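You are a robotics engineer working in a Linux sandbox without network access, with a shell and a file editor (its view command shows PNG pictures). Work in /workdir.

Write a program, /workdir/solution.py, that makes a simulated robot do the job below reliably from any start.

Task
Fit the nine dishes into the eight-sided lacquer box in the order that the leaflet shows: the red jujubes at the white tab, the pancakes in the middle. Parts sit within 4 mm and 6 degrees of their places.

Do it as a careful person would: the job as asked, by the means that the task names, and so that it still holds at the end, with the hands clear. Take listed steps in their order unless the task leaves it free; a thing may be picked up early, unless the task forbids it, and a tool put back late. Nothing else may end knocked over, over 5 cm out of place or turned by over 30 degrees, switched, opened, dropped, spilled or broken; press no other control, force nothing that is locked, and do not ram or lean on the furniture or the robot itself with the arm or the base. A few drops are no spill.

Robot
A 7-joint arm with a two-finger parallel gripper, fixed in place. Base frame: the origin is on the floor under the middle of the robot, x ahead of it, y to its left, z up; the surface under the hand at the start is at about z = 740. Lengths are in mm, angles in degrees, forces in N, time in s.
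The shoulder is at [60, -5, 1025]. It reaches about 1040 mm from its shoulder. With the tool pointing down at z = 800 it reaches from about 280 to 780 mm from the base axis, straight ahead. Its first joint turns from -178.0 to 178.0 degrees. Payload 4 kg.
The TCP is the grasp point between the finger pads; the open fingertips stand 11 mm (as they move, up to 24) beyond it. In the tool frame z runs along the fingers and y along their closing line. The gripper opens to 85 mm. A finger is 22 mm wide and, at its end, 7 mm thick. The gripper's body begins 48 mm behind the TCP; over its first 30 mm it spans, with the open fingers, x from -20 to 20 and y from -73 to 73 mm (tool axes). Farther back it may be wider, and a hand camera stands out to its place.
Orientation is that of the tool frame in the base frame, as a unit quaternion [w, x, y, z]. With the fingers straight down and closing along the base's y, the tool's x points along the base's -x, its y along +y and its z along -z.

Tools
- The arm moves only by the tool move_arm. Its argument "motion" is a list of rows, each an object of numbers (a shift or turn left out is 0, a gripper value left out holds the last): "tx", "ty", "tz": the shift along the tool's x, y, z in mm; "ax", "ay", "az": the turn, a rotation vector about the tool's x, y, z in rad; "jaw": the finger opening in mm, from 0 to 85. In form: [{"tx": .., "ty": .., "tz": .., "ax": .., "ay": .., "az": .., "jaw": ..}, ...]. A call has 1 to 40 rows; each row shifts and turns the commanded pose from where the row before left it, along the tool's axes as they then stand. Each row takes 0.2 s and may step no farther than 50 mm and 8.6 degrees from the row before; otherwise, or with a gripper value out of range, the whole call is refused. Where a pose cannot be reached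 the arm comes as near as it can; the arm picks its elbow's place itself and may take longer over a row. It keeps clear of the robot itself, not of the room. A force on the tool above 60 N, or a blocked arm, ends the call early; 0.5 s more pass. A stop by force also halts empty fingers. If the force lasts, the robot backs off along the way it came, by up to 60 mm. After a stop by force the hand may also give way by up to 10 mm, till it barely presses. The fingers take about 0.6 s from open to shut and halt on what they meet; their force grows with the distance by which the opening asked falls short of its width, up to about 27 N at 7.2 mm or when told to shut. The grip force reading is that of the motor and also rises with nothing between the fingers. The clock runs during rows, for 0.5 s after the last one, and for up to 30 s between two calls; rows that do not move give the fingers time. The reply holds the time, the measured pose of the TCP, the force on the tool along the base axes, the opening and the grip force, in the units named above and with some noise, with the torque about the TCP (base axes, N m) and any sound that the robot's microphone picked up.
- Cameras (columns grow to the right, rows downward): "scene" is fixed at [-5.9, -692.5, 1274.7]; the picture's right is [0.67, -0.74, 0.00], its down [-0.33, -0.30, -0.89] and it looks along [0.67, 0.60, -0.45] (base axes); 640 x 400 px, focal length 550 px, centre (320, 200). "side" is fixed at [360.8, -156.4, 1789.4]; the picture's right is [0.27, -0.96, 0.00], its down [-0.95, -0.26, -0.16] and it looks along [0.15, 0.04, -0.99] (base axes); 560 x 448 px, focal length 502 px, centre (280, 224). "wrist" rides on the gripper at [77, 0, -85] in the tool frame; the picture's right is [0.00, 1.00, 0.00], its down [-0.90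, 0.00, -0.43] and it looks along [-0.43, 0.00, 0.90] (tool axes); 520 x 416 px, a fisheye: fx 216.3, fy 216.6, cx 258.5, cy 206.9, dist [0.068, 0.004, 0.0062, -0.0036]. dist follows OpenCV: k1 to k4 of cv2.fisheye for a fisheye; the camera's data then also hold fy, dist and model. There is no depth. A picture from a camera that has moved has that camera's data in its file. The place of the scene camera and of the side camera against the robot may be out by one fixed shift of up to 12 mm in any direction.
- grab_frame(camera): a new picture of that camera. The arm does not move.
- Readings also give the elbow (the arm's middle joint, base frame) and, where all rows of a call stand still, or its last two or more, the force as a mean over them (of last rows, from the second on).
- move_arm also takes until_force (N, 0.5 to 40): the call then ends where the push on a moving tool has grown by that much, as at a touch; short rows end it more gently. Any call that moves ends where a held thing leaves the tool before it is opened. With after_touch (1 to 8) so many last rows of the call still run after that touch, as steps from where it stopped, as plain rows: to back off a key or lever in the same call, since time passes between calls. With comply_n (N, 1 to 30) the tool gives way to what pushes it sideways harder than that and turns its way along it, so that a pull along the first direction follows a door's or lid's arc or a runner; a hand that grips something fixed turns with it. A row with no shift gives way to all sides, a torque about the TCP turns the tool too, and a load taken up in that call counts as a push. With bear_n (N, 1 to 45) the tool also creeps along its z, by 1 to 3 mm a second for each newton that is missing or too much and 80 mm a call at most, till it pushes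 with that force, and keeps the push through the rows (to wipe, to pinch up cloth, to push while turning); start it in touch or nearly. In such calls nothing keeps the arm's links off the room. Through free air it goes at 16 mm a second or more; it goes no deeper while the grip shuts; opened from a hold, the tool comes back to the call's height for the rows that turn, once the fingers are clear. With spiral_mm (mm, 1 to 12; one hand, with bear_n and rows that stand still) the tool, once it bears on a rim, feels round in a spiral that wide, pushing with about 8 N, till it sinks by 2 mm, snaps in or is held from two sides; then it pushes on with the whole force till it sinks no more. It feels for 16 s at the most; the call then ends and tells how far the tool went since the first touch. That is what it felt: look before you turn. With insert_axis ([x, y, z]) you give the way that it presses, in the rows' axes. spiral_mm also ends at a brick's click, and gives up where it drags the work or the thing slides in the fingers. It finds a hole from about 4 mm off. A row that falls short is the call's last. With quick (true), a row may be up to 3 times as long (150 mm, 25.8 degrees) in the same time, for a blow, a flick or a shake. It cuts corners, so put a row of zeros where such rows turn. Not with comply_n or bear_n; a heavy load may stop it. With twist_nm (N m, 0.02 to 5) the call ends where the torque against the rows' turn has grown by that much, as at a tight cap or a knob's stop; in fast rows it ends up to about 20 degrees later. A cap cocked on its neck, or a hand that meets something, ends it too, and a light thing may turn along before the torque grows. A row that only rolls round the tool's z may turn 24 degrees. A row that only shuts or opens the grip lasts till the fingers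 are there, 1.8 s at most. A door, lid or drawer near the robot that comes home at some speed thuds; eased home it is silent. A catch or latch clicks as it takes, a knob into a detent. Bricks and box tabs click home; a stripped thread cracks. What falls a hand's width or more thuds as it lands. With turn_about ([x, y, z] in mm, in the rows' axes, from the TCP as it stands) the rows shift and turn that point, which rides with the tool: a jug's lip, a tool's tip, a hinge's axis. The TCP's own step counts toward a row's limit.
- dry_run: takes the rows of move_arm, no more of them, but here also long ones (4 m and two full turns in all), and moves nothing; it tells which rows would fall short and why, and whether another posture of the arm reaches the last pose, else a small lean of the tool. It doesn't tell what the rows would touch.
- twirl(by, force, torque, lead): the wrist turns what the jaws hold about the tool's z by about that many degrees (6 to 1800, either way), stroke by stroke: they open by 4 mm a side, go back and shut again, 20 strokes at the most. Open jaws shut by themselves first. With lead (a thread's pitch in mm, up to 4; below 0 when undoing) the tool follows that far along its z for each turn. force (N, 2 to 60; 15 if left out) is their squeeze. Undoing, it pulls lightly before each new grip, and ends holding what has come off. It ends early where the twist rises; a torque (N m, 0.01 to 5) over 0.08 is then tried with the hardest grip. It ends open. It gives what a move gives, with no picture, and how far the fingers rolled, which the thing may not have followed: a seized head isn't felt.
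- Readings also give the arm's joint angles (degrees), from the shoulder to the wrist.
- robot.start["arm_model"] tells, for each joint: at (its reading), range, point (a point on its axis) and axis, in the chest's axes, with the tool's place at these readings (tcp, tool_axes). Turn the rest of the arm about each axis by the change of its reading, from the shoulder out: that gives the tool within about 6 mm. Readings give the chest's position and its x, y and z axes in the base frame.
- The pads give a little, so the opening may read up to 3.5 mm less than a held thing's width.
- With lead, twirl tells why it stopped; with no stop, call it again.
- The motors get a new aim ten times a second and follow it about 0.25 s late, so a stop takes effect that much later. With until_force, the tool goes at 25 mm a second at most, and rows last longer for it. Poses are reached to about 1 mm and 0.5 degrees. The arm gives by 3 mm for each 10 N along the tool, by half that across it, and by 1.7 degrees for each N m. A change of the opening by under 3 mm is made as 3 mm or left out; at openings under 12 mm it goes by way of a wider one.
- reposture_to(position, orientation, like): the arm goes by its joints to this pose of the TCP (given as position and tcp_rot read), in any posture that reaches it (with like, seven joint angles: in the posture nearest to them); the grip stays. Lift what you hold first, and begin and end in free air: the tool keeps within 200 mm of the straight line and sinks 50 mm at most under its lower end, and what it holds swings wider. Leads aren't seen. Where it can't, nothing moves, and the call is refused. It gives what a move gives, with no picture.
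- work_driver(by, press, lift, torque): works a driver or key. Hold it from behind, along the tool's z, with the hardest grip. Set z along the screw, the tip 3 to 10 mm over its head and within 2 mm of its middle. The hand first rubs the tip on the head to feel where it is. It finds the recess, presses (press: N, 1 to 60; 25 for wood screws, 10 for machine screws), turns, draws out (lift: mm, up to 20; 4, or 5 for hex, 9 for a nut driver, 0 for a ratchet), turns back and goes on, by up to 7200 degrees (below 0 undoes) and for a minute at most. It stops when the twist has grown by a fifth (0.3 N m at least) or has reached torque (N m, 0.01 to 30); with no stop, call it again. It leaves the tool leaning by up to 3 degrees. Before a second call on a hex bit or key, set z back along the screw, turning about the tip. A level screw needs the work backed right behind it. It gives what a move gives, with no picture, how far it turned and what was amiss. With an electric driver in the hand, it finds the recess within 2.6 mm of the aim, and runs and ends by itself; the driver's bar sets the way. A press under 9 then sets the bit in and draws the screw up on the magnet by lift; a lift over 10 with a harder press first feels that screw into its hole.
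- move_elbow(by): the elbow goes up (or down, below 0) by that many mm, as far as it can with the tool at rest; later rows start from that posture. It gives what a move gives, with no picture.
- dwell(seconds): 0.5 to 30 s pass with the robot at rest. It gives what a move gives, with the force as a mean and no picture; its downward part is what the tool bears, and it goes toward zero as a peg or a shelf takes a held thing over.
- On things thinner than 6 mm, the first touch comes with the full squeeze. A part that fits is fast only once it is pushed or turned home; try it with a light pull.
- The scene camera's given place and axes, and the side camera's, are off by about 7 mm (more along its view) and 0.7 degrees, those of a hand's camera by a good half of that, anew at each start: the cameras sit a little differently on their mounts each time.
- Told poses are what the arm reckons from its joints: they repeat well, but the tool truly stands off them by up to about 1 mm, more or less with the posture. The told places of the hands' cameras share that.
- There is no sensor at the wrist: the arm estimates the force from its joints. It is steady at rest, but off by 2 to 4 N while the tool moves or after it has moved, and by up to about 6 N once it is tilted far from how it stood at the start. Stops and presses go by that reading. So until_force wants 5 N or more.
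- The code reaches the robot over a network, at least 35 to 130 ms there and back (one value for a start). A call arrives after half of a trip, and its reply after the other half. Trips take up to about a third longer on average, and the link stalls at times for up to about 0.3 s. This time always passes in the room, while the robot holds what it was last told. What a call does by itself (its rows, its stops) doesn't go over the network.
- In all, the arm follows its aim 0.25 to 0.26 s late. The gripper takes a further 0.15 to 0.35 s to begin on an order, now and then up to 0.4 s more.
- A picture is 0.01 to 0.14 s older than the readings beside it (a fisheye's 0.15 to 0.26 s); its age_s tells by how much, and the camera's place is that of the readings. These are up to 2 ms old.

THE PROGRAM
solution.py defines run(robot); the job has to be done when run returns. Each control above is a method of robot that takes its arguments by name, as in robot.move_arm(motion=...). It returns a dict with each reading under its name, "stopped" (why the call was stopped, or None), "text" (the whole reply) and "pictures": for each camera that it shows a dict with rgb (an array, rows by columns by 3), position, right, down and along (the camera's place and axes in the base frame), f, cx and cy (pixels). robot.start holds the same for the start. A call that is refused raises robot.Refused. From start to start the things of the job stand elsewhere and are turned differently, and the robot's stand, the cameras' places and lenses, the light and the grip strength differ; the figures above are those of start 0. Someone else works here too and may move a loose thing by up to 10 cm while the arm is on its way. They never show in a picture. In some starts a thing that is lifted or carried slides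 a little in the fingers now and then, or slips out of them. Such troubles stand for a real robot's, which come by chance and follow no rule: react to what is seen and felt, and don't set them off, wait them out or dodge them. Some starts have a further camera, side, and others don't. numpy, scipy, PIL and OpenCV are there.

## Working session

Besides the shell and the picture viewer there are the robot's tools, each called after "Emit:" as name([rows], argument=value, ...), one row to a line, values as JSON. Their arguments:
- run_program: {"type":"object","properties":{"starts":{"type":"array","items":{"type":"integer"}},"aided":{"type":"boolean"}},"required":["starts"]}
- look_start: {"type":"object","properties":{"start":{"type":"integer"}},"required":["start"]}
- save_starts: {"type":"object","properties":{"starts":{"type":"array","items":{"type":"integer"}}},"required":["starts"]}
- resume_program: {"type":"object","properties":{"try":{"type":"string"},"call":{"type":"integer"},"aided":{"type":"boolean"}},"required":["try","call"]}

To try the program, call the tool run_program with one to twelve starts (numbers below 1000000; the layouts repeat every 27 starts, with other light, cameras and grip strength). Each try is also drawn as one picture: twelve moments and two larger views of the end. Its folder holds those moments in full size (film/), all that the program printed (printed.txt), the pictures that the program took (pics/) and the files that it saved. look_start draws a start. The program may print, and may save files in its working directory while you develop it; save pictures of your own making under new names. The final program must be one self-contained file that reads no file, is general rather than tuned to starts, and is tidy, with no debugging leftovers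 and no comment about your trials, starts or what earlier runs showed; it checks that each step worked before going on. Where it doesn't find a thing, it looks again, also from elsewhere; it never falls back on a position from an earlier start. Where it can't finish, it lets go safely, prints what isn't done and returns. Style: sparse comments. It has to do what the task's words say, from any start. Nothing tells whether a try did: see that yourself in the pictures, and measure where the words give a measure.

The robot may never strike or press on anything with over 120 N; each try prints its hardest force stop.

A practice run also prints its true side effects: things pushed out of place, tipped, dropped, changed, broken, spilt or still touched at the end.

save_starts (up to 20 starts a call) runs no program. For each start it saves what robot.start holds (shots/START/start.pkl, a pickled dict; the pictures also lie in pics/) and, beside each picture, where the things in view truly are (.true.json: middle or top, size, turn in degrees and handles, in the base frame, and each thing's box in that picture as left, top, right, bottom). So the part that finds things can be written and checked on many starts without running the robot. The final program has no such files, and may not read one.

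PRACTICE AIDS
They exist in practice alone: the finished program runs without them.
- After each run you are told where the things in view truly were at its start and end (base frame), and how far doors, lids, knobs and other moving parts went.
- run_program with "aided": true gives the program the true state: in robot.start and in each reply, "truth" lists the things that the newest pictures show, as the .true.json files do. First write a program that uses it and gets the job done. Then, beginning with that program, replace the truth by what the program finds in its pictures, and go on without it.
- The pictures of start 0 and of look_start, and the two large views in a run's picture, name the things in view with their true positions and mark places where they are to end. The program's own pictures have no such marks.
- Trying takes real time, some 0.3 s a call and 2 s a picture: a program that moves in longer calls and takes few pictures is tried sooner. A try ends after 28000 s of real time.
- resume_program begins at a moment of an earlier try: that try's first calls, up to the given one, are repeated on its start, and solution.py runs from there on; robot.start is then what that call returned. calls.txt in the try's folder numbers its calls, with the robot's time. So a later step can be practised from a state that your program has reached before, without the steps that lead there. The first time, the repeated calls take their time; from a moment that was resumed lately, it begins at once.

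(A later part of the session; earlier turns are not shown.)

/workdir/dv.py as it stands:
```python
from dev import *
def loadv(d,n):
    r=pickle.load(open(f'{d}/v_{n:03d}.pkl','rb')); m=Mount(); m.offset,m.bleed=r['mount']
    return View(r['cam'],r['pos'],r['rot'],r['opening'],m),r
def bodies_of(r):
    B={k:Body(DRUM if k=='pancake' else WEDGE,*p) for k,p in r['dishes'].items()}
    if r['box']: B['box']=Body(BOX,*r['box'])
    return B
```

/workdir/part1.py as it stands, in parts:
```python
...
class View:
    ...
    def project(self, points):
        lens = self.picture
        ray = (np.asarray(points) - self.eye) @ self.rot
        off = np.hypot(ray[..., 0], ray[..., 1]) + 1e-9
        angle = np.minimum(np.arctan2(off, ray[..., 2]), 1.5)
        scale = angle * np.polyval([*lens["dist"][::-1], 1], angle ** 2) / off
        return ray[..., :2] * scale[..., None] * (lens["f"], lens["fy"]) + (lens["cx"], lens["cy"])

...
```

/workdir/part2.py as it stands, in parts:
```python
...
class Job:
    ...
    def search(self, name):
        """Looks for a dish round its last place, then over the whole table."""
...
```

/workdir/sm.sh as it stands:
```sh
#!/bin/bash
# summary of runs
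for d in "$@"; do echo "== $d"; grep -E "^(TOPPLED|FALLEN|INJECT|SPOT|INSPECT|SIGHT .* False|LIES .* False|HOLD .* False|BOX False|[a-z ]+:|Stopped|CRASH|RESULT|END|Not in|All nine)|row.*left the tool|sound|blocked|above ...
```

```bash
cd /workdir && N=26 W=150 ./sm.sh runs/032_start145 runs/032_start149 runs/032_start150
```

```text
== runs/032_start145
INJECT [ 13.9 101.2 831.9] 0.0
chestnut: it slipped out
FALLEN chestnut 22 17 s 0.83 [654.9 174.1 759.5] y-125 t2 true ([655.0, 172.0, 760.0], -125.0, 0)
INJECT [-46.8 -43.6 810. ] 0.0
chestnut: it slipped out
FALLEN chestnut 31 16 s 0.79 [593.2 -28.4 769. ] y-52 t1 true ([593.0, -29.0, 768.0], -52.0, 0)
INJECT [-182.6  129.   816.9] 0.0
sesame sweet: it slipped out
FALLEN sesame sweet 45 33 s 0.96 [487.9 192.2 764.1] y-27 t12 true ([488.0, 191.0, 764.0], -28.0, 12)
INJECT [ -1.3 -60.3 837.2] 0.0
sesame sweet: it slipped out
FALLEN sesame sweet 53 18 s 0.20 [559.1 -94.4 744.4] y-111 t18 true ([614.0, -102.0, 775.0], -1.0, 61)
TOPPLED sesame sweet 53 35 s 0.74 [ 615.  -101.8  777. ] y-1 t61 true ([614.0, -102.0, 775.0], -1.0, 61)
SPOT [380.9 -95.6 760.6] y-16.1 t38.0
INJECT [-234.4  -92.7  812.9] 0.0
sesame sweet: it slipped out
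FALLEN sesame sweet 61 9 s 0.00 [ 378.7 -105.5  795.6] y-16 t38 true ([364.0, -169.0, 756.0], -4.0, 180)
TOPPLED sesame sweet 61 133 s 0.37 [ 365.9 -159.   770.1] y-8 t106 true ([364.0, -169.0, 756.0], -4.0, 180)
sesame sweet: it is not to be seen
FALLEN sesame sweet 77 12 s 0.08 [ 368.1 -114.   758.1] y-3 t3 true ([364.0, -169.0, 756.0], -4.0, 180)
TOPPLED sesame sweet 77 139 s 0.37 [ 366.2 -155.5  772.3] y-7 t97 true ([364.0, -169.0, 756.0], -4.0, 180)
sesame sweet: it is not to be seen
FALLEN sesame sweet 93 15 s 0.06 [ 367.9 -114.3  758.4] y-2 t2 true ([364.0, -169.0, 756.0], -4.0, 180)
TOPPLED sesame sweet 93 79 s 0.35 [ 366.1 -161.   769.5] y-10 t111 true ([364.0, -169.0, 756.0], -4.0, 180)
sesame sweet: it is not to be seen
FALLEN sesame sweet 109 9 s 0.05 [ 369.3 -109.9  770.9] y-1 t28 true ([364.0, -169.0, 756.0], -4.0, 180)
== runs/032_start149
jujube: it has been moved
SIGHT jujube False [ 331.2 -663.8  743.9] y147.9 t0.0
   mv t101 [ 366.1 -436.2  835.5   48.1    0.2   -0.2] err[-13.6 -12.9  -2.4  -1.8   0.1  -0. ] F[ 1.9 -2.6 -0.7] w31.5 j[-14  84  95]  stopped in row
jujube: it slipped out
FALLEN jujube 24 20 s 0.25 [ 262.7 -465.   764.6] y56 t18 true ([269.0, -467.0, 768.0], -124.0, 90)
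TOPPLED jujube 24 24 s 0.78 [ 269.2 -466.7  769.2] y-124 t91 true ([269.0, -467.0, 768.0], -124.0, 90)
SPOT [ 159.6 -436.9  760.7] y-78.0 t38.0
INJECT [-143.     8.3  852.4] 0.0
jujube: it slipped out
FALLEN jujube 32 19 s 0.61 [ 230.8 -438.5  756.6] y54 t1 true ([230.0, -439.0, 756.0], -126.0, 180)
   mv t178 [ 231.2 -438.   813.6 -125.8   -0.3    0.1] err[ 0.3  0.  -0.3  0.1 -0.1 -0.1] F[ 1.5 -1.1 -0.3] w0.7 j[ 28 101 -35]  stopped in row 6: the
jujube: it slipped out
FALLEN jujube 40 37 s 0.58 [ 231.8 -455.8  756.2] y84 t2 true ([232.0, -456.0, 756.0], -96.0, 180)
TOPPLED jujube 40 108 s 0.33 [ 240.3 -457.7  779.7] y85 t69 true ([232.0, -456.0, 756.0], -96.0, 180)
INJECT [-43.7  37.7 794.9] 56.0
INJECT [-57.7  -2.9 795.1] 56.3
INJECT [  4.7 -57.2 807.6] 0.0
pine nut: it slipped out
   mv t343 [ 416.5 -531.8  840.     2.7    0.    -0.3] err[-1.1 -1.1 -5.2 -0.1 -0.2 -0. ] F[ 1.8 -1.1  0.4] w0.0 j[-5 56 57]  stopped in row 3: the he
FALLEN pine nut 70 34 s 0.62 [ 417.1 -550.   768.9] y2 t4 true ([416.0, -551.0, 768.0], 2.0, 0)
BOX False [ 411.8 -474.6  740. ] y-132.5 t0.0
pine nut: the box is not where it was
SPOT [ 160.  -437.2  744. ] y2.5 t0.0
BOX False [ 411.8 -474.6  740. ] y-132.5 t0.0
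INSPECT 3
INJECT [  2.3 -64.2 833.7] 0.0
== runs/032_start150
INJECT [-64.4  -2.3 837.1] 0.0
chestnut: it slipped out
FALLEN chestnut 23 27 s 0.89 [ 506.  -401.4  768.5] y-85 t0 true ([506.0, -402.0, 768.0], -85.0, 0)
INJECT [-100.1  127.3  817.2] 0.0
sesame sweet: it slipped out
FALLEN sesame sweet 37 20 s 0.95 [ 494.4 -191.6  755.9] y-50 t3 true ([494.0, -193.0, 756.0], -51.0, 0)
   mv t202 [ 503.8 -431.2  834.3  -43.6   -0.3   -0.3] err[-89.4 128.7 -17.8  -5.7   0.4   0.2] F[1.6 0.9 0.9] w3.2 j[  4 101  -5]  stopped in row 6: 
sesame sweet: it slipped out
FALLEN sesame sweet 45 33 s 0.90 [ 439.1 -258.   756.4] y-58 t1 true ([439.0, -258.0, 756.0], -57.0, 0)
sesame sweet: it has been moved
FALLEN sesame sweet 52 17 s 0.91 [ 462.3 -207.4  756.6] y-58 t0 true ([462.0, -208.0, 756.0], -58.0, 0)
INJECT [  1.2 -59.9 843.8] 0.0
pine nut: it slipped out
FALLEN pine nut 66 21 s 0.79 [ 497.2 -504.6  763.8] y33 t12 true ([495.0, -505.0, 764.0], 32.0, 19)
SPOT [579.5 -56.6 744. ] y165.7 t0.0
INJECT [ 30.  331.6 817.5] 0.0
ginkgo nut: it slipped out
FALLEN ginkgo nut 80 15 s 0.00 [579.1 -56.8 795.9] y166 t0 true ([640.0, -151.0, 766.0], -107.0, 90)
TOPPLED ginkgo nut 80 21 s 0.73 [ 641.  -151.1  766.8] y-175 t91 true ([640.0, -151.0, 766.0], -107.0, 90)
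SPOT [579.5 -56.6 756.8] y106.1 t38.0
INJECT [ 34.2 354.2 816.4] 0.0
ginkgo nut: it slipped out
FALLEN ginkgo nut 88 31 s 0.00 [577.4 -66.7 789.7] y106 t38 true ([555.0, -113.0, 761.0], -103.0, 166)
TOPPLED ginkgo nut 88 84 s 0.29 [ 567.4 -112.9  774.8] y-101 t99 true ([555.0, -113.0, 761.0], -103.0, 166)
ginkgo nut: it is not to be seen
FALLEN ginkgo nut 104 18 s 0.00 [577.4 -66.7 789.7] y106 t38 true ([555.0, -113.0, 761.0], -103.0, 166)
```

```bash
cd /workdir && cat > t22.py <<'E'
import glob,re,numpy as np,collections
real=[];inj=[];nruns=0;per=collections.Counter()
for f in sorted(glob.glob('runs/0[123]*/printed.txt')):
    t=open(f).read()
    if 'PREP' not in t or 'RESULT' not in t: continue
    nruns+=1; L=t.split('\n')
    for i,l in enumerate(L):
        if l.endswith('it slipped out'):
            injected=any(x.startswith('INJECT') for x in L[i-4:i])
            mv=[x for x in L[i-4:i] if x.startswith('   mv')]
            m=next((re.search(r'true \((\[.*?\]), (\S+), (\d+)\)',x) for x in L[i:i+40] if x.startswith('FALLEN')),None)
            if not m or not mv: continue
            a=[np.array(s.split(),float) for s in re.findall(r'\[(.*?)\]',mv[-1])[:2]]; p=(a[0]+a[1])[:3]
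            c=np.array(eval(m.group(1)))
            (inj if injected else real).append((int(m.group(3)),round(np.linalg.norm((c-p)[:2])),round(p[2]),f[5:18],l.split(':')[0]))
            if not injected: per[f]+=1
print(nruns,'runs; real',len(real),'in',len(per),'runs; injected',len(inj))
for tag,X in (('real',real),('inj',inj)):
    T=np.array([x[0] for x in X]); D=np.array([x[1] for x in X])
    print(tag,'tilt',np.histogram(T,[0,10,30,50,130,181])[0],'dist',np.histogram(D,[0,10,20,40,60,80,100,300])[0])
    print([x for x in X if x[0]>45 or x[1]>80])
print(collections.Counter(per.values()))
E
python3 t22.py
```

```text
107 runs; real 45 in 26 runs; injected 281
real tilt [35  7  0  2  1] dist [17  7  7 10  3  1  0]
[(51, 56, 830, '022_start110/', 'chestnut'), (90, 85, 833, '032_start149/', 'jujube'), (180, 18, 813, '032_start149/', 'jujube')]
inj tilt [217  48   1  12   3] dist [74 39 41 35 66 21  5]
[(90, 34, 840, '013_start20/p', 'ginkgo nut'), (15, 88, 817, '019_start1/pr', 'persimmon'), (11, 113, 831, '019_start15/p', 'chestnut'), (0, 83, 818, '019_start15/p', 'ginkgo nut'), (0, 87, 818, '019_start4/pr', 'pine nut'), (0, 108, 832, '024_start112/', 'ginkgo nut'), (0, 92, 830, '024_start113/', 'sesame sweet'), (0, 85, 823, '024_start113/', 'sesame sweet'), (0, 100, 818, '024_start114/', 'walnut'), (0, 87, 818, '024_start114/', 'walnut'), (0, 85, 818, '024_start116/', 'sesame sweet'), (0, 99, 817, '024_start116/', 'sesame sweet'), (0, 87, 819, '026_start130/', 'pine nut'), (78, 72, 845, '026_start130/', 'pine nut'), (90, 39, 850, '026_start133/', 'walnut'), (91, 38, 843, '026_start133/', 'walnut'), (91, 151, 866, '026_start133/', 'walnut'), (14, 83, 817, '026_start134/', 'persimmon'), (11, 83, 819, '026_start137/', 'jujube'), (19, 94, 819, '029_start135/', 'jujube'),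 (61, 33, 828, '029_start135/', 'ginkgo nut'), (0, 91, 819, '029_start136/', 'walnut'), (0, 91, 820, '029_start136/', 'walnut'), (90, 76, 836, '029_start140/', 'rice puff'), (0, 90, 818, '029_start141/', 'walnut'), (12, 81, 817, '032_start144/', 'sesame sweet'), (0, 89, 841, '032_start144/', 'walnut'), (61, 50, 837, '032_start145/', 'sesame sweet'), (180, 87, 813, '032_start145/', 'sesame sweet'), (180, 47, 852, '032_start149/', 'jujube'), (90, 67, 833, '032_start149/', 'ginkgo nut'), (90, 34, 846, '032_start149/', 'ginkgo nut'), (90, 42, 856, '032_start149/', 'ginkgo nut'), (0, 83, 817, '032_start150/', 'sesame sweet'), (90, 115, 818, '032_start150/', 'ginkgo nut'), (166, 83, 816, '032_start150/', 'ginkgo nut')]
Counter({1: 15, 2: 5, 3: 4, 4: 2})
```

```bash
cd /workdir && python3 - <<'E'
import pickle,numpy as np,cv2
from dv import *
I=[]
for d,n,name in (('032_start149',32,'jujube'),('032_start149',36,'jujube'),('032_start149',194,'jujube'),('032_start145',61,'sesame sweet'),('032_start150',88,'ginkgo nut'),('032_start151',148,'jujube'),('032_start148',136,'jujube'),('032_start148',9,'jujube')):
    v,r=loadv('runs/'+d,n); t=r['truth'][name+' dish']; c=v.project(np.array(t['centre'])+[0,0,10.])
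    I.append(cv2.resize(cv2.getRectSubPix(r['cam']['rgb'],(130,130),(float(c[0]),float(c[1]))),None,fx=2.4,fy=2.4,interpolation=cv2.INTER_CUBIC))
cv2.imwrite('tmp_a.png',np.vstack([np.hstack(I[:4]),np.hstack(I[4:])])[...,::-1])
E
```

```text
(no output)
```

View /workdir/tmp_a.png

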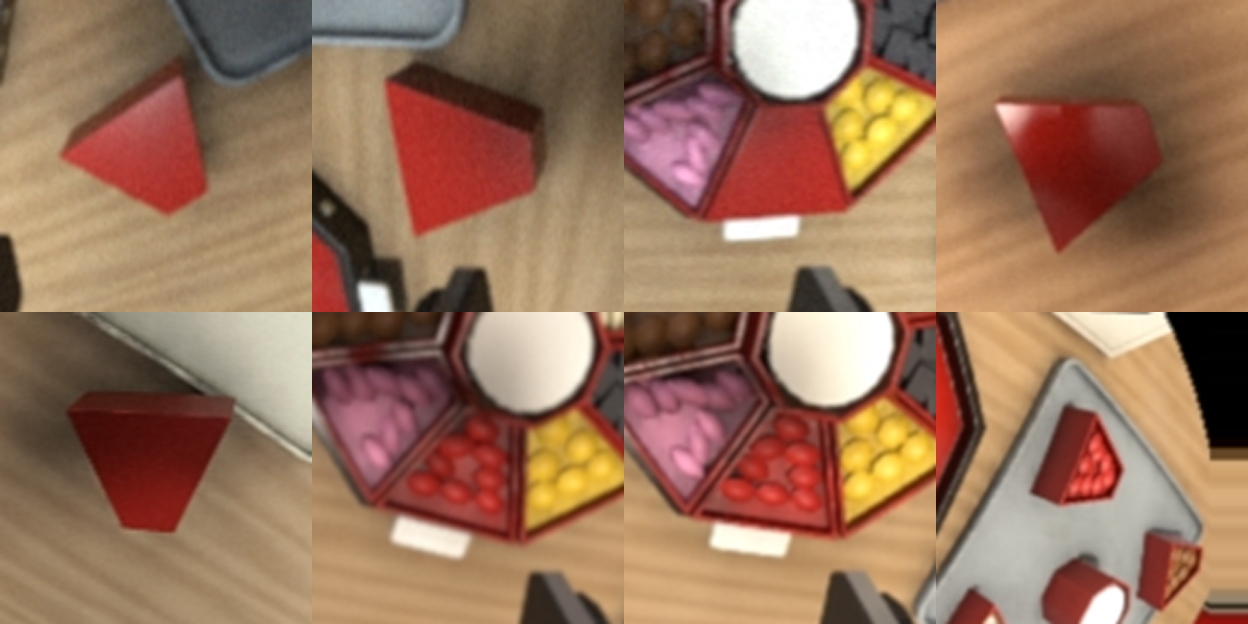

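```bash
cd /workdir && ls && cat build.sh && cat part1.py
```

```text
aided1.py
build.sh
cm.py
corner.py
debug.py
debug2.py
dev.py
dims.py
dims2.py
dims3.py
dv.py
geo.py
inject.py
jl.py
lies.pkl
mkres.py
mont.py
mounts.pkl
o1.txt
o2.txt
offs.py
part1.py
part1_v1.py
part1_v2.py
part1_v4.py
part1_v5.py
part1_v6.py
part2.py
part2_v1.py
part2_v2.py
part2_v3.py
part2_v4.py
part2_v5.py
part2_v6.py
pics
pre.py
res.py
runs
shots
shove.py
sm.sh
solution.py
start0
stop1.py
t1.py
t10.py
t11.py
t12.py
t13.py
t14.py
t15.py
t16.py
t17.py
t18.py
t19.py
t2.py
t20.py
t21.py
t22.py
t3.py
t4.py
t5.py
t6.py
t7.py
t8.py
t9.py
tmp_a.png
v
x1.py
x2.py
#!/bin/bash
cd /workdir; if [ "$1" = final ]; then cat part1.py part2.py > solution.py; else cat part1.py part2.py debug.py $1 > solution.py; fi; python3 -c "import solution"
"""Fits the nine dishes into the eight-sided lacquer box, guided by the wrist camera."""
from collections import namedtuple
from contextlib import suppress
from itertools import product

import cv2
import numpy as np
from scipy.fft import irfft2, rfft2
from scipy.optimize import linear_sum_assignment
from scipy.spatial.transform import Rotation

UP = np.array([0.0, 0.0, 1.0])
SHOULDER = np.array([60.0, 0.0, 1025.0])
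WRIST = 309.5
CAMERA = np.array([77.0, 0.0, -85.0])
TABLE, TRAY, TRAY_RIM = 740.0, 744.0, 753.0
FOOT = 1.0
BOX_FLOOR = 12.0
RING = 59.5
HEADROOM = 28.0
HOVER = 46.0

# In the leaflet's order: anticlockwise from the white tab, the pancakes last.
# Colours are log(green), log(red / green) and log(green / blue).
FOODS = {
    "jujube": (4.10, 1.10, 0.12),
    "chestnut": (5.32, 0.16, 0.87),
    "sesame sweet": (4.39, 0.09, 0.04),
    "pine nut": (5.23, 0.10, 0.24),
    "ginkgo nut": (5.06, -0.35, 0.92),
    "persimmon": (4.93, 0.52, 0.75),
    "walnut": (4.34, 0.44, 0.45),
    "rice puff": (5.00, 0.41, -0.15),
    "pancake": (5.46, 0.03, 0.06),
}
WOOD = np.array([5.03, 0.23, 0.32])
LACQUER = np.array([3.6, 1.05, 0.15])


def unit(v):
    return v / (np.linalg.norm(v, axis=-1, keepdims=True) + 1e-12)


def dot(a, b):
    return (a * b).sum(-1)


def wrap(angle, period=360.0):
    return (angle + period / 2) % period - period / 2


def spin(yaw):
    return Rotation.from_euler("z", yaw, degrees=True).as_matrix()


def level(point, height):
    return np.r_[point[:2], height], np.eye(3)


def octagon(apothem):
    angles = np.radians(np.arange(8) * 45 - 112.5)
    return np.c_[np.cos(angles), np.sin(angles)] * apothem / np.cos(np.pi / 8)


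def finger_reach(opening):
    """How far the fingertips stand beyond the TCP."""
    return np.sqrt(57.15 ** 2 - (opening / 2 - 5.3) ** 2) - 32.6


# Kinds of edge, each with the mix of (red, green, lacquer) that rises across it.
# A FAINT edge is a dish's outline against the box's red floor; it may rise or fall.
TOP, BASE, CORNER, LIP, BRINK, FLOOR, FAINT = range(7)
CUES = np.array([(0, 0.8, -0.8)] * 3 + [(0, 0, -1.5)] + [(1, 0, 0)] * 2 + [(1.2, 0, 0)], np.float32)


class Shape:
    """An open-topped convex prism, with sample points along its edges."""

    def __init__(self, outline, height, wall, period, step, floor=None):
        self.outline, self.height, self.wall, self.period = np.array(outline, float), height, wall, period
        count = len(self.outline)
        along = unit(np.roll(self.outline, -1, 0) - self.outline)
        self.normals = np.c_[along[:, 1], -along[:, 0], np.zeros(count)]
        self.offsets = dot(self.normals[:, :2], self.outline)
        self.radius = np.linalg.norm(self.outline, axis=1).max()
        before = np.roll(self.normals, 1, 0)
        outer = np.c_[self.outline, np.zeros(count)]
        inner = outer - wall * (before + self.normals) / (1 + dot(before, self.normals))[:, None]
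        rows = []

        def edge(a, b, face, other, kind):
            for t in np.linspace(0.12, 0.88, max(2, int(np.linalg.norm(b - a) / step))):
                rows.append(np.r_[a + t * (b - a), unit(b - a), face, other, kind])

        for i, normal in enumerate(self.normals):
            side = [i, (i + 1) % count]
            edge(*outer[side] + height * UP, UP, normal, TOP)
            edge(*outer[side] + FOOT * UP, -UP, normal, BASE)
            edge(outer[i], outer[i] + height * UP, before[i], normal, CORNER)
            edge(*inner[side] + height * UP, UP, -normal, BRINK if floor else LIP)
            if floor:
                edge(*inner[side] + floor * UP, UP, -normal, FLOOR)
        rows = np.array(rows)
        self.points, self.tangents, self.faces, self.others = np.split(rows[:, :12], 4, axis=1)
        self.kinds = rows[:, 12].astype(int)

    def outside(self, points):
        """Distance of local points beyond the outline, negative inside."""
        return (points @ self.normals.T - self.offsets).max(-1)


WEDGE = Shape([(-35.3, -28), (35.3, -28), (12.1, 28), (-12.1, 28)], 32, 3.0, 360, 4)
DRUM = Shape(octagon(29.5), 46, 2.8, 45, 4)
BOX = Shape(octagon(95.5), 26, 8.2, 45, 6, floor=BOX_FLOOR)


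class Body:
    """A shape at a pose; pos is the middle of its underside."""

    def __init__(self, shape, pos, rot):
        self.shape, self.pos, self.rot = shape, np.array(pos, float), np.array(rot, float)

    def copy(self):
        return Body(self.shape, self.pos, self.rot)

    def world(self, local):
        return np.asarray(local) @ self.rot.T + self.pos

    def local(self, points):
        return (np.asarray(points) - self.pos) @ self.rot

    @property
    def top(self):
        return self.world(self.shape.height * UP)

    @property
    def centre(self):
        return (self.pos + self.top) / 2

    @property
    def lowest(self):
        return self.world(self.shape.points)[:, 2].min()

    @property
    def highest(self):
        return self.world(self.shape.points)[:, 2].max()

    @property
    def yaw(self):
        return np.degrees(np.arctan2(self.rot[1, 0] - self.rot[0, 1], self.rot[0, 0] + self.rot[1, 1]))

    @property
    def tilt(self):
        return np.degrees(np.arccos(np.clip(self.rot[2, 2], -1, 1)))

    def turned(self, rot):
        """A copy with these axes and the same centre."""
        return Body(self.shape, self.centre - self.shape.height / 2 * rot[:, 2], rot)

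    def shift(self, step, pivot):
        turn = Rotation.from_rotvec(step[3:]).as_matrix()
        self.pos, self.rot = pivot + turn @ (self.pos - pivot) + step[:3], turn @ self.rot

    def clearance(self, points):
        """How far the points stay beside the body, or a third of that above it."""
        local = self.local(points)
        beside = self.shape.outside(local)
        if self.shape is BOX:
            beside = np.maximum(beside, -beside - BOX.wall + 1)
        return np.maximum(beside, 3 * (local[:, 2] - self.shape.height)).min()

    def hides(self, eye, points, margin):
        shape = self.shape
        start, ends = self.local(eye), self.local(points)
        normals = np.r_[shape.normals, [UP, -UP]]
        room = np.r_[shape.offsets + margin, shape.height + margin, margin] - normals @ start
        rate = (ends - start) @ normals.T
        cut = room / np.where(np.abs(rate) < 1e-9, 1e-9, rate)
        enter = np.where(rate < 0, cut, 0).max(1)
        leave = np.where(rate >= 0, cut, 1).min(1)
        hidden = enter < np.minimum(leave, 1)
        if shape is BOX:
            mouth = start + (ends - start) * cut[:, [-2]]
            hollow = (shape.outside(mouth) < -shape.wall - margin) & (shape.outside(ends) < 1 - shape.wall)
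            hidden &= ~hollow
        return hidden


def gap(a, b):
    return np.linalg.norm((a.top - b.top)[:2])


def overlaps(dish, others):
    return any(np.linalg.norm(dish.centre - other.centre) < 28 for other in others if other.shape is not BOX)


def close(a, b, distance, angle):
    turn = abs(wrap(a.yaw - b.yaw, a.shape.period))
    return np.linalg.norm(a.centre - b.centre) < distance and max(turn, a.tilt) < angle


class Mount:
    """How the camera sits off its told place, and how far blur pulls outlines inward."""

    def __init__(self):
        self.offset = np.zeros(6)
        self.bleed = 0.3


class View:
    def __init__(self, picture, tool_pos, tool_rot, opening, mount):
        self.picture, self.mount = picture, mount
        self.tool_pos, self.tool_rot, self.opening = tool_pos, tool_rot, opening
        self.rgb = picture["rgb"].astype(np.float32)
        self.log = np.log(cv2.GaussianBlur(self.rgb, (0, 0), 0.7) + 6)
        red, green, blue = cv2.split(self.rgb)
        self.cues = cv2.merge([red, green, red - green - abs(green - blue)])
        self.cues /= np.sqrt(cv2.GaussianBlur(self.rgb.mean(2), (0, 0), 12) + 20)[..., None]
        smooth = cv2.GaussianBlur(self.cues, (0, 0), 0.7)
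        self.slopes = [cv2.Sobel(smooth, cv2.CV_32F, *d) / 8 for d in ((1, 0), (0, 1))]
        self.update()

    def update(self):
        told = np.array([self.picture[k] for k in ("right", "down", "along")], float).T
        self.eye = np.array(self.picture["position"], float) + told @ self.mount.offset[:3]
        self.rot = told @ Rotation.from_rotvec(self.mount.offset[3:]).as_matrix()
        self.mask = self.clear_pixels()

    def project(self, points):
        lens = self.picture
        ray = (np.asarray(points) - self.eye) @ self.rot
        off = np.hypot(ray[..., 0], ray[..., 1]) + 1e-9
        angle = np.minimum(np.arctan2(off, ray[..., 2]), 1.5)
        scale = angle * np.polyval([*lens["dist"][::-1], 1], angle ** 2) / off
        return ray[..., :2] * scale[..., None] * (lens["f"], lens["fy"]) + (lens["cx"], lens["cy"])

    def clear_pixels(self):
        """The part of the picture that lies within the lens and is not covered by the hand."""
        rows, cols = self.rgb.shape[:2]
        mask = np.zeros((rows, cols), np.uint8)
        cv2.circle(mask, (cols // 2, rows // 2), cols // 2 - 12, 1, -1)
        mask[:4] = mask[-4:] = 0
        half, tip = self.opening / 2, finger_reach(self.opening)
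        parts = [[(x, y, z) for x in (-30, 30) for y in (-40, 40) for z in (-68, -110)]]
        for side in (-1, 1):
            pad = [(11, half, tip), (11, half + 8, tip), (11, half, tip - 38), (11, half + 15, tip - 38)]
            link = [(15, half + 4, tip - 38), (15, half + 30, tip - 42), (20, 4, -80), (20, 80, -75)]
            parts += [[(s * x, side * y, z) for x, y, z in part for s in (-1, 1)] for part in (pad, link)]
        for part in parts:
            corners = np.array(part) @ self.tool_rot.T + self.tool_pos
            pixels = self.project(np.r_[corners, ((corners[:, None] + corners) / 2).reshape(-1, 3)])
            cv2.fillConvexPoly(mask, cv2.convexHull(pixels.round().astype(np.int32)), 0)
        return cv2.erode(mask, np.ones((5, 5), np.uint8))

    def sample(self, image, pixels, order=cv2.INTER_LINEAR):
        grid = pixels.reshape(len(pixels), -1, 2).astype(np.float32)
        return cv2.remap(image, grid, None, order).reshape(pixels.shape[:-1] + image.shape[2:])

    def sees(self, points, others=()):
        seen = self.sample(self.mask, self.project(points), cv2.INTER_NEAREST) > 0
        for other in others:
            seen &= ~other.hides(self.eye, points, 2.0)
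        return seen

    def grain(self, grid):
        """The edges' direction on a grid of points, as the cosine and sine of twice their angle."""
        pixels = self.project(grid)
        plan = self.sample(self.log, pixels)
        gx, gy = (cv2.Sobel(plan, cv2.CV_32F, *d) / 8 for d in ((1, 0), (0, 1)))
        xx, yy, xy = (cv2.GaussianBlur(m.sum(2), (0, 0), 0.8) for m in (gx * gx, gy * gy, gx * gy))
        return np.array([xx - yy, 2 * xy]) * self.sample(self.mask, pixels, cv2.INTER_NEAREST) / (xx + yy + 0.02)

    def colours(self, points):
        red, green, blue = np.moveaxis(self.sample(self.log, self.project(points)), -1, 0)
        return np.stack([green, red - green, green - blue], -1)


def outline(view, body, others):
    """The body's visible edge points: their kinds, pixels, normals and pixels per mm of shift."""
    shape = body.shape
    rays = body.local(view.eye) - shape.points
    front, side = dot(unit(rays), shape.faces), dot(unit(rays), shape.others)
    kinds = shape.kinds
    keep = np.select([kinds == LIP, kinds == FLOOR], [front > 0.3, side > 0.12], front * side < 0)
    keep &= (kinds != CORNER) | (np.minimum(abs(front), abs(side)) > 0.04)
    across = np.cross(shape.tangents, rays)
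    across *= np.sign(dot(across, shape.faces * (kinds < LIP)[:, None] + shape.others))[:, None]
    points, kinds = body.world(shape.points[keep]), shape.kinds[keep]
    if len(points):
        seen = view.sees(points, others)
        points, kinds, across = points[seen], kinds[seen], across[keep][seen] @ body.rot.T
    if not len(points):
        return None
    for box in (other for other in others if other.shape is BOX):
        behind = points + (points - view.eye) * (TABLE + BOX_FLOOR - points[:, 2:]) / (points[:, 2:] - view.eye[2])
        kinds[(kinds < LIP) & (BOX.outside(box.local(behind)) < -BOX.wall)] = FAINT
    pixels = view.project(points)
    jacobian = (view.project(points[:, None] + 0.1 * np.eye(3)) - pixels[:, None]) / 0.1
    tangent = unit(np.einsum("nij,ni->nj", jacobian, shape.tangents[keep][seen] @ body.rot.T))
    normal = np.c_[-tangent[:, 1], tangent[:, 0]]
    normal *= np.sign(dot(normal, np.einsum("nij,ni->nj", jacobian, across)))[:, None]
    return points, kinds, pixels, normal, jacobian


def measure(view, body, others, reach):
    """Looks for the body's edges within reach (pixels) of where they should be."""
    found = outline(view, body, others)
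    if found is None:
        return None
    points, kinds, pixels, normal, jacobian = found
    slope = np.einsum("nij,nj->ni", jacobian, normal)
    steps = np.arange(-np.ceil(reach) - 1.5, np.ceil(reach) + 1.6, 0.5)
    line = pixels[:, None] + steps[:, None] * normal[:, None]
    aside = np.c_[-normal[:, 1], normal[:, 0]][:, None]
    profile = sum(view.sample(view.cues, line + k * aside, cv2.INTER_CUBIC) for k in (-1, 0, 1)) / 3
    strength = dot(profile[:, 3:] - profile[:, :-3], CUES[kinds, None])
    strength[kinds == FAINT] = abs(strength[kinds == FAINT])
    steps = (steps[3:] + steps[:-3]) / 2
    middle = strength[:, 1:-1]
    peaks = (middle >= strength[:, :-2]) & (middle > strength[:, 2:])
    best = (middle * peaks * np.exp(-(steps[1:-1] / reach) ** 2)).argmax(1)
    rows = np.arange(len(points))
    low, peak, high = (strength[rows, best + k] for k in range(3))
    miss = steps[best + 1] + 0.25 * (low - high) / np.minimum(low - 2 * peak + high, -1e-6)
    weight = np.clip((peak - 0.4) / 1.6, 0, 1) * peaks[rows, best]
    return points, kinds, slope, np.where(weight > 0, miss + view.mount.bleed * (kinds != LIP), 0), weight


def fit(views, group, others, spread, reaches=(5, 3, 2, 1.5, 1.5), axes=np.eye(3)):
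    """Moves a rigid group of bodies onto its edges in the views.

    spread: how far it may be off along the axes (mm) and about them (degrees).
    Returns the share of its edge points that then match.
    """
    prior = 1 / (np.array(spread) * np.r_[1, 1, 1, [np.pi / 180] * 3]) ** 2
    moved, share = np.zeros(6), 0.0
    for reach in reaches:
        pivot = group[0].top
        found = [measure(view, body, [b for b in [*group, *others] if b is not body], reach)
                 for view in views for body in group]
        found = [f for f in found if f]
        if not found:
            return 0.0
        points, kinds, slope, miss, weight = (np.concatenate(column) for column in zip(*found))
        worth = np.where(kinds == LIP, 0.5, 1.0)
        jacobian = np.c_[slope @ axes, np.cross(points - pivot, slope) @ axes]
        step = solve(jacobian, miss, weight * worth, prior, moved, reach)
        for body in group:
            body.shift(np.r_[axes @ step[:3], axes @ step[3:]], pivot)
        moved += step
        share = (abs(miss - jacobian @ step) < 1) * np.minimum(3 * weight, 1) @ worth / max(worth.sum(), 20)
    return share


def solve(jacobian, miss, weight, prior, moved, reach):
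    """A robust least-squares step."""
    step = np.zeros(len(prior))
    for scale in (reach, reach / 2, reach / 3, reach / 3):
        trust = weight / (1 + ((miss - jacobian @ step) / scale) ** 2)
        weighted = jacobian.T * trust
        step = np.linalg.solve(weighted @ jacobian + np.diag(prior), weighted @ miss - prior * moved)
    return step


def spot_box(view, least=0.6):
    """The box as the view shows it, or None."""
    boxes = candidates([view], BOX, [level(view.eye, TABLE + BOX.height + z) for z in range(-15, 16, 5)], 600, 14)
    shares = [fit([view], [box], [], (8, 8, 6, 0.5, 0.5, 5)) for box in boxes]
    return boxes[np.argmax(shares)] if max(shares, default=0) > least else None


def align(views, mount):
    """A first estimate of the camera's seat, and of the box, from where each view shows the box."""
    seen = [(view, box) for view, box in zip(views, map(spot_box, views)) if box]
    if len(seen) < 3:
        return None
    rows = np.concatenate([np.c_[np.eye(3)[:, :2], -view.rot] for view, _ in seen])
    result = np.linalg.lstsq(rows, np.concatenate([box.pos - TABLE * UP for _, box in seen]), rcond=None)[0]
    mount.offset[:3] += result[2:]
    for view in views:
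        view.update()
    return Body(BOX, [*result[:2], TABLE], spin(seen[0][1].yaw))


def calibrate(views, bodies, mount, reaches=(4, 3, 2, 1.5, 1.5)):
    """Finds the camera's true seat from views of the box, on the table, and of any dishes."""
    count = 7 + 4 * len(bodies)
    spreads = [(10, 10, 0.01 if body.shape is BOX else 3, 0.2) for body in bodies]
    prior = 1 / np.r_[[4.0] * 3, [0.012] * 3, 0.3, np.ravel(spreads)] ** 2
    moved = np.zeros(count)
    for reach in reaches:
        blocks = []
        for view in views:
            for k, body in enumerate(bodies):
                found = measure(view, body, [b for b in bodies if b is not body], reach)
                if found:
                    points, kinds, slope, miss, weight = found
                    jacobian = np.zeros((len(points), count))
                    jacobian[:, :6] = -np.c_[slope @ view.rot, np.cross(points - view.eye, slope) @ view.rot]
                    jacobian[:, 6] = -1.0 * (reach < 3) * (kinds != LIP)
                    jacobian[:, 7 + 4 * k:11 + 4 * k] = np.c_[slope, np.cross(points - body.pos, slope)[:, 2]]
                    blocks.append((jacobian, miss, weight * ((kinds < LIP) | (reach < 3))))
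        jacobian, miss, weight = (np.concatenate(column) for column in zip(*blocks))
        step = solve(jacobian, miss, weight, prior, moved, reach)
        moved += step
        mount.offset += step[:6]
        mount.bleed += step[6]
        for body, change in zip(bodies, step[7:].reshape(-1, 4)):
            body.shift(np.r_[change[:3], 0, 0, change[3]], body.pos)
        for view in views:
            view.update()
    return np.mean((abs(miss - jacobian @ step) < 1) & (weight > 0))


def candidates(views, shape, planes, half, count):
    """The poses whose rim, lying in one of the planes (middle, axes), best follows the pictures' edges."""
    cell = 4.0 if shape is BOX else 2.0
    axis = np.arange(-half, half, cell)
    flat = np.stack(np.meshgrid(axis, axis, 0.0), -1)[:, :, 0]
    rim, yaws = shape.kinds == TOP, np.arange(0, shape.period, 5.0)
    kernels = np.zeros((len(yaws), len(axis), len(axis)), np.complex64)
    for kernel, yaw in zip(kernels, yaws):
        points, normals = shape.points[rim] @ spin(yaw).T, shape.others[rim] @ spin(yaw).T
        cols, rows = np.round((normals - points)[:, :2] / cell).astype(int).T
        np.add.at(kernel, (rows, cols), (normals @ [1, 1j, 0]) ** 2 / rim.sum())
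    spectra = rfft2(kernels.real), rfft2(kernels.imag)
    found = []
    for middle, axes in planes:
        grid = flat @ axes.T + middle
        maps = sum(view.grain(grid) for view in views) / len(views)
        scores = irfft2(sum(rfft2(image) * spectrum for image, spectrum in zip(maps, spectra)), maps.shape[1:])
        best = scores.max(0)
        for row, col in np.argwhere((best == cv2.dilate(best, np.ones((7, 7)))) & (best > 0.2)):
            found.append((best[row, col], grid[row, col], axes, yaws[scores[:, row, col].argmax()]))
    found.sort(key=lambda item: -item[0])
    return [Body(shape, top - shape.height * axes[:, 2], axes @ spin(yaw)) for _, top, axes, yaw in found[:count]]


def agreement(views, body, others, shifts):
    """For each shift of the body, how well the pictures' gradients follow its edges."""
    total, count = np.zeros(len(shifts)), 0.0
    for view in views:
        found = outline(view, body, others)
        if found:
            _, kinds, pixels, normal, jacobian = found
            shifted = pixels + np.einsum("si,nij->snj", shifts, jacobian)
            gx, gy = (dot(view.sample(slope, shifted), CUES[kinds]) for slope in view.slopes)
            across, along = gx * normal[:, 0] + gy * normal[:, 1], gy * normal[:, 0] - gx * normal[:, 1]
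            across = np.where(kinds == FAINT, abs(across), np.maximum(across, 0))
            total += ((across - abs(along)) / (np.hypot(gx, gy) + 0.7)).sum(1)
            count += len(kinds)
    return total / max(count, 20)


def seek(views, body, others, half, turn, spread):
    """The best pose within half (mm) and turn (degrees) of the body's, with its share of matching edges."""
    axis = np.arange(-half, half + 1, 2.0)
    shifts = np.stack(np.meshgrid(axis, axis, 0.0), -1).reshape(-1, 3)
    trials, scores = [], []
    for yaw in np.linspace(-turn, turn, 2 * int(np.ceil(turn / 7.5)) + 1):
        trial = body.turned(spin(yaw) @ body.rot)
        score = agreement(views, trial, others, shifts)
        trial.pos += shifts[score.argmax()]
        trials.append(trial)
        scores.append(score.max())
    best = np.argsort(scores)[::-1][:3]
    return max(((fit(views, [trials[k]], others, spread, (3, 2, 1.5, 1.5)), trials[k]) for k in best),
               key=lambda result: result[0])


def food_colour(views, dish, others):
    """The median colour of the dish's contents, or None if too little of them shows."""
    shape = dish.shape
    local = np.mgrid[-30:31:3, -30:31:3, shape.height - 3:shape.height - 2].reshape(3, -1).T
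    points = dish.world(local[shape.outside(local) < -8])
    colours = [colour for view in views if unit(view.eye - dish.top) @ dish.rot[:, 2] > 0.2
               for colour in view.colours(points)[view.sees(points, others)]]
    return np.median(colours, 0) if len(colours) > 0.4 * len(points) else None


def facing(views, body):
    """The views that show the body from not too flat an angle."""
    return [view for view in views if unit(view.eye - body.top)[2] > 0.6 and view.sees(body.top[None])[0]]


def find_dishes(views, known):
    """The dishes in the views besides the known bodies, each with its share of matching edges."""
    found = []
    for view in views:
        for shape, count in ((WEDGE, 14), (DRUM, 3)):
            tried = []
            for guess in candidates([view], shape, [level(view.eye, TRAY + shape.height)], 256, count):
                sure = [dish for share, dish in found if share > 0.8] + [b for b in known if b.shape is not BOX]
                if any(gap(guess, b) < 25 for b in sure) or any(gap(guess, b) < 9 for b in tried):
                    continue
                tried.append(guess)
                share, dish = seek(facing(views, guess), guess, known, 10, shape.period / 2, (4, 4, 4, 1, 1, 6))
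                if share > 0.55:
                    found.append((share, dish))
    kept = []
    for share, dish in sorted(found, key=lambda item: -item[0]):
        if all(gap(dish, other) > 35 for _, other in kept):
            kept.append((share, dish))
    return kept


def unlike(colour, wanted):
    return np.inf if colour is None else np.linalg.norm((colour - wanted) / (0.45, 0.15, 0.15))


def find_fallen(views, last, colour, others):
    """A score and a pose for the dish of this colour near its last place, at any height and lean."""
    shape, planes = last.shape, []
    for lean in np.mgrid[-42:43:14, -42:43:14, 0:1].reshape(3, -1).T:
        axes = Rotation.from_rotvec(lean, degrees=True).as_matrix()
        if axes[2, 2] > 0.7:
            spare = 45 * np.linalg.norm(axes[:2, 2]) / axes[2, 2]
            planes += [(np.r_[last.top[:2], TABLE + shape.height + z], axes) for z in np.arange(-spare, 50 + spare, 6)]
    results = []
    for guess in candidates(views, shape, planes, 112, 600):
        if guess.lowest < TABLE - 8 or unlike(food_colour(views, guess, []), colour) > 3.5:
            continue
        share = fit(views, [guess], others, (4, 4, 5, 8, 8, 6), (4, 3, 2, 1.5, 1.5))
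        if not overlaps(guess, others):
            results.append((share - unlike(food_colour(views, guess, others), colour) / 20, guess))
        if len(results) == 40:
            break
    return max(results, key=lambda result: result[0], default=(0, last))


def red_spots(views, last, others):
    """Up to six red spots near the last place, where a dish may show its outside; those in the box come last."""
    grid = np.mgrid[-100:101:4, -100:101:4, 0:1].reshape(3, -1).T + [*last.pos[:2], TABLE + 28]
    red = np.mean([(view.colours(grid)[:, 1] > 0.7) & view.sees(grid) for view in views], 0)
    for body in others:
        red *= np.where(body.shape.outside(body.local(grid)) > 6, 1, 0.5 * (body.shape is BOX))
    red = cv2.GaussianBlur(red.reshape(51, 51), (0, 0), 4).ravel()
    red *= 1 - np.linalg.norm((grid - last.pos)[:, :2], axis=1) / 500
    for _ in range(6):
        if red.max() > 0.17:
            spot = grid[red.argmax()]
            red *= np.linalg.norm(grid - spot, axis=1) > 32
            yield spot


def find_toppled(views, last, colour, others):
    """A score and a pose for the dish near its last place, lying on a side or leaning steeply."""
    shape, results = last.shape, [(0, last)]
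    for spot in red_spots(views, last, others):
        boxed = any(body.shape is BOX and BOX.outside(body.local(spot)) < 0 for body in others)
        for normal, tilt in product(shape.normals[:3 if shape is WEDGE else 1], (55, 72, 90, 108)):
            guess = Body(shape, spot - shape.height / 2 * UP, np.eye(3))
            guess = guess.turned(Rotation.from_rotvec(tilt * np.cross(UP, normal), degrees=True).as_matrix())
            guess.pos[2] += TABLE + (BOX_FLOOR if boxed else 2) - guess.lowest
            share, dish = seek(views, guess, others, 20, 180, (4, 4, 4, 6, 6, 6))
            if not overlaps(dish, others):
                results.append((share, dish))
        if max(share for share, _ in results) > 0.7:
            break
    share, dish = max(results, key=lambda result: result[0])
    ways = dish, dish.turned(dish.rot * (-1, 1, -1))
    faces = [food_colour(views, way, others) for way in ways]
    bare = [0 if face is None else unlike(face, colour) - unlike(face, LACQUER) for face in faces]
    return share - 0.15, ways[np.argmin(bare)]


def face_tab(views, box):
    """Turns the box's frame so that its -y side carries the white tab; False if none stands out."""
    local = np.array([(x, -104, 16) for x in (-11, 0, 11, -30, 30)], float)
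    scores = []
    for k in range(8):
        points = box.world(local @ spin(45 * k).T)
        blues = [view.sample(view.log, view.project(points))[:, 2] for view in views
                 if view.sees(points).all() and not box.hides(view.eye, points, 0).any()]
        scores.append(np.median([b[:3].min() - b[3:].max() for b in blues]) if blues else 0)
    box.rot = spin(45 * np.argmax(scores)) @ box.rot
    return max(scores) > 0.15
```

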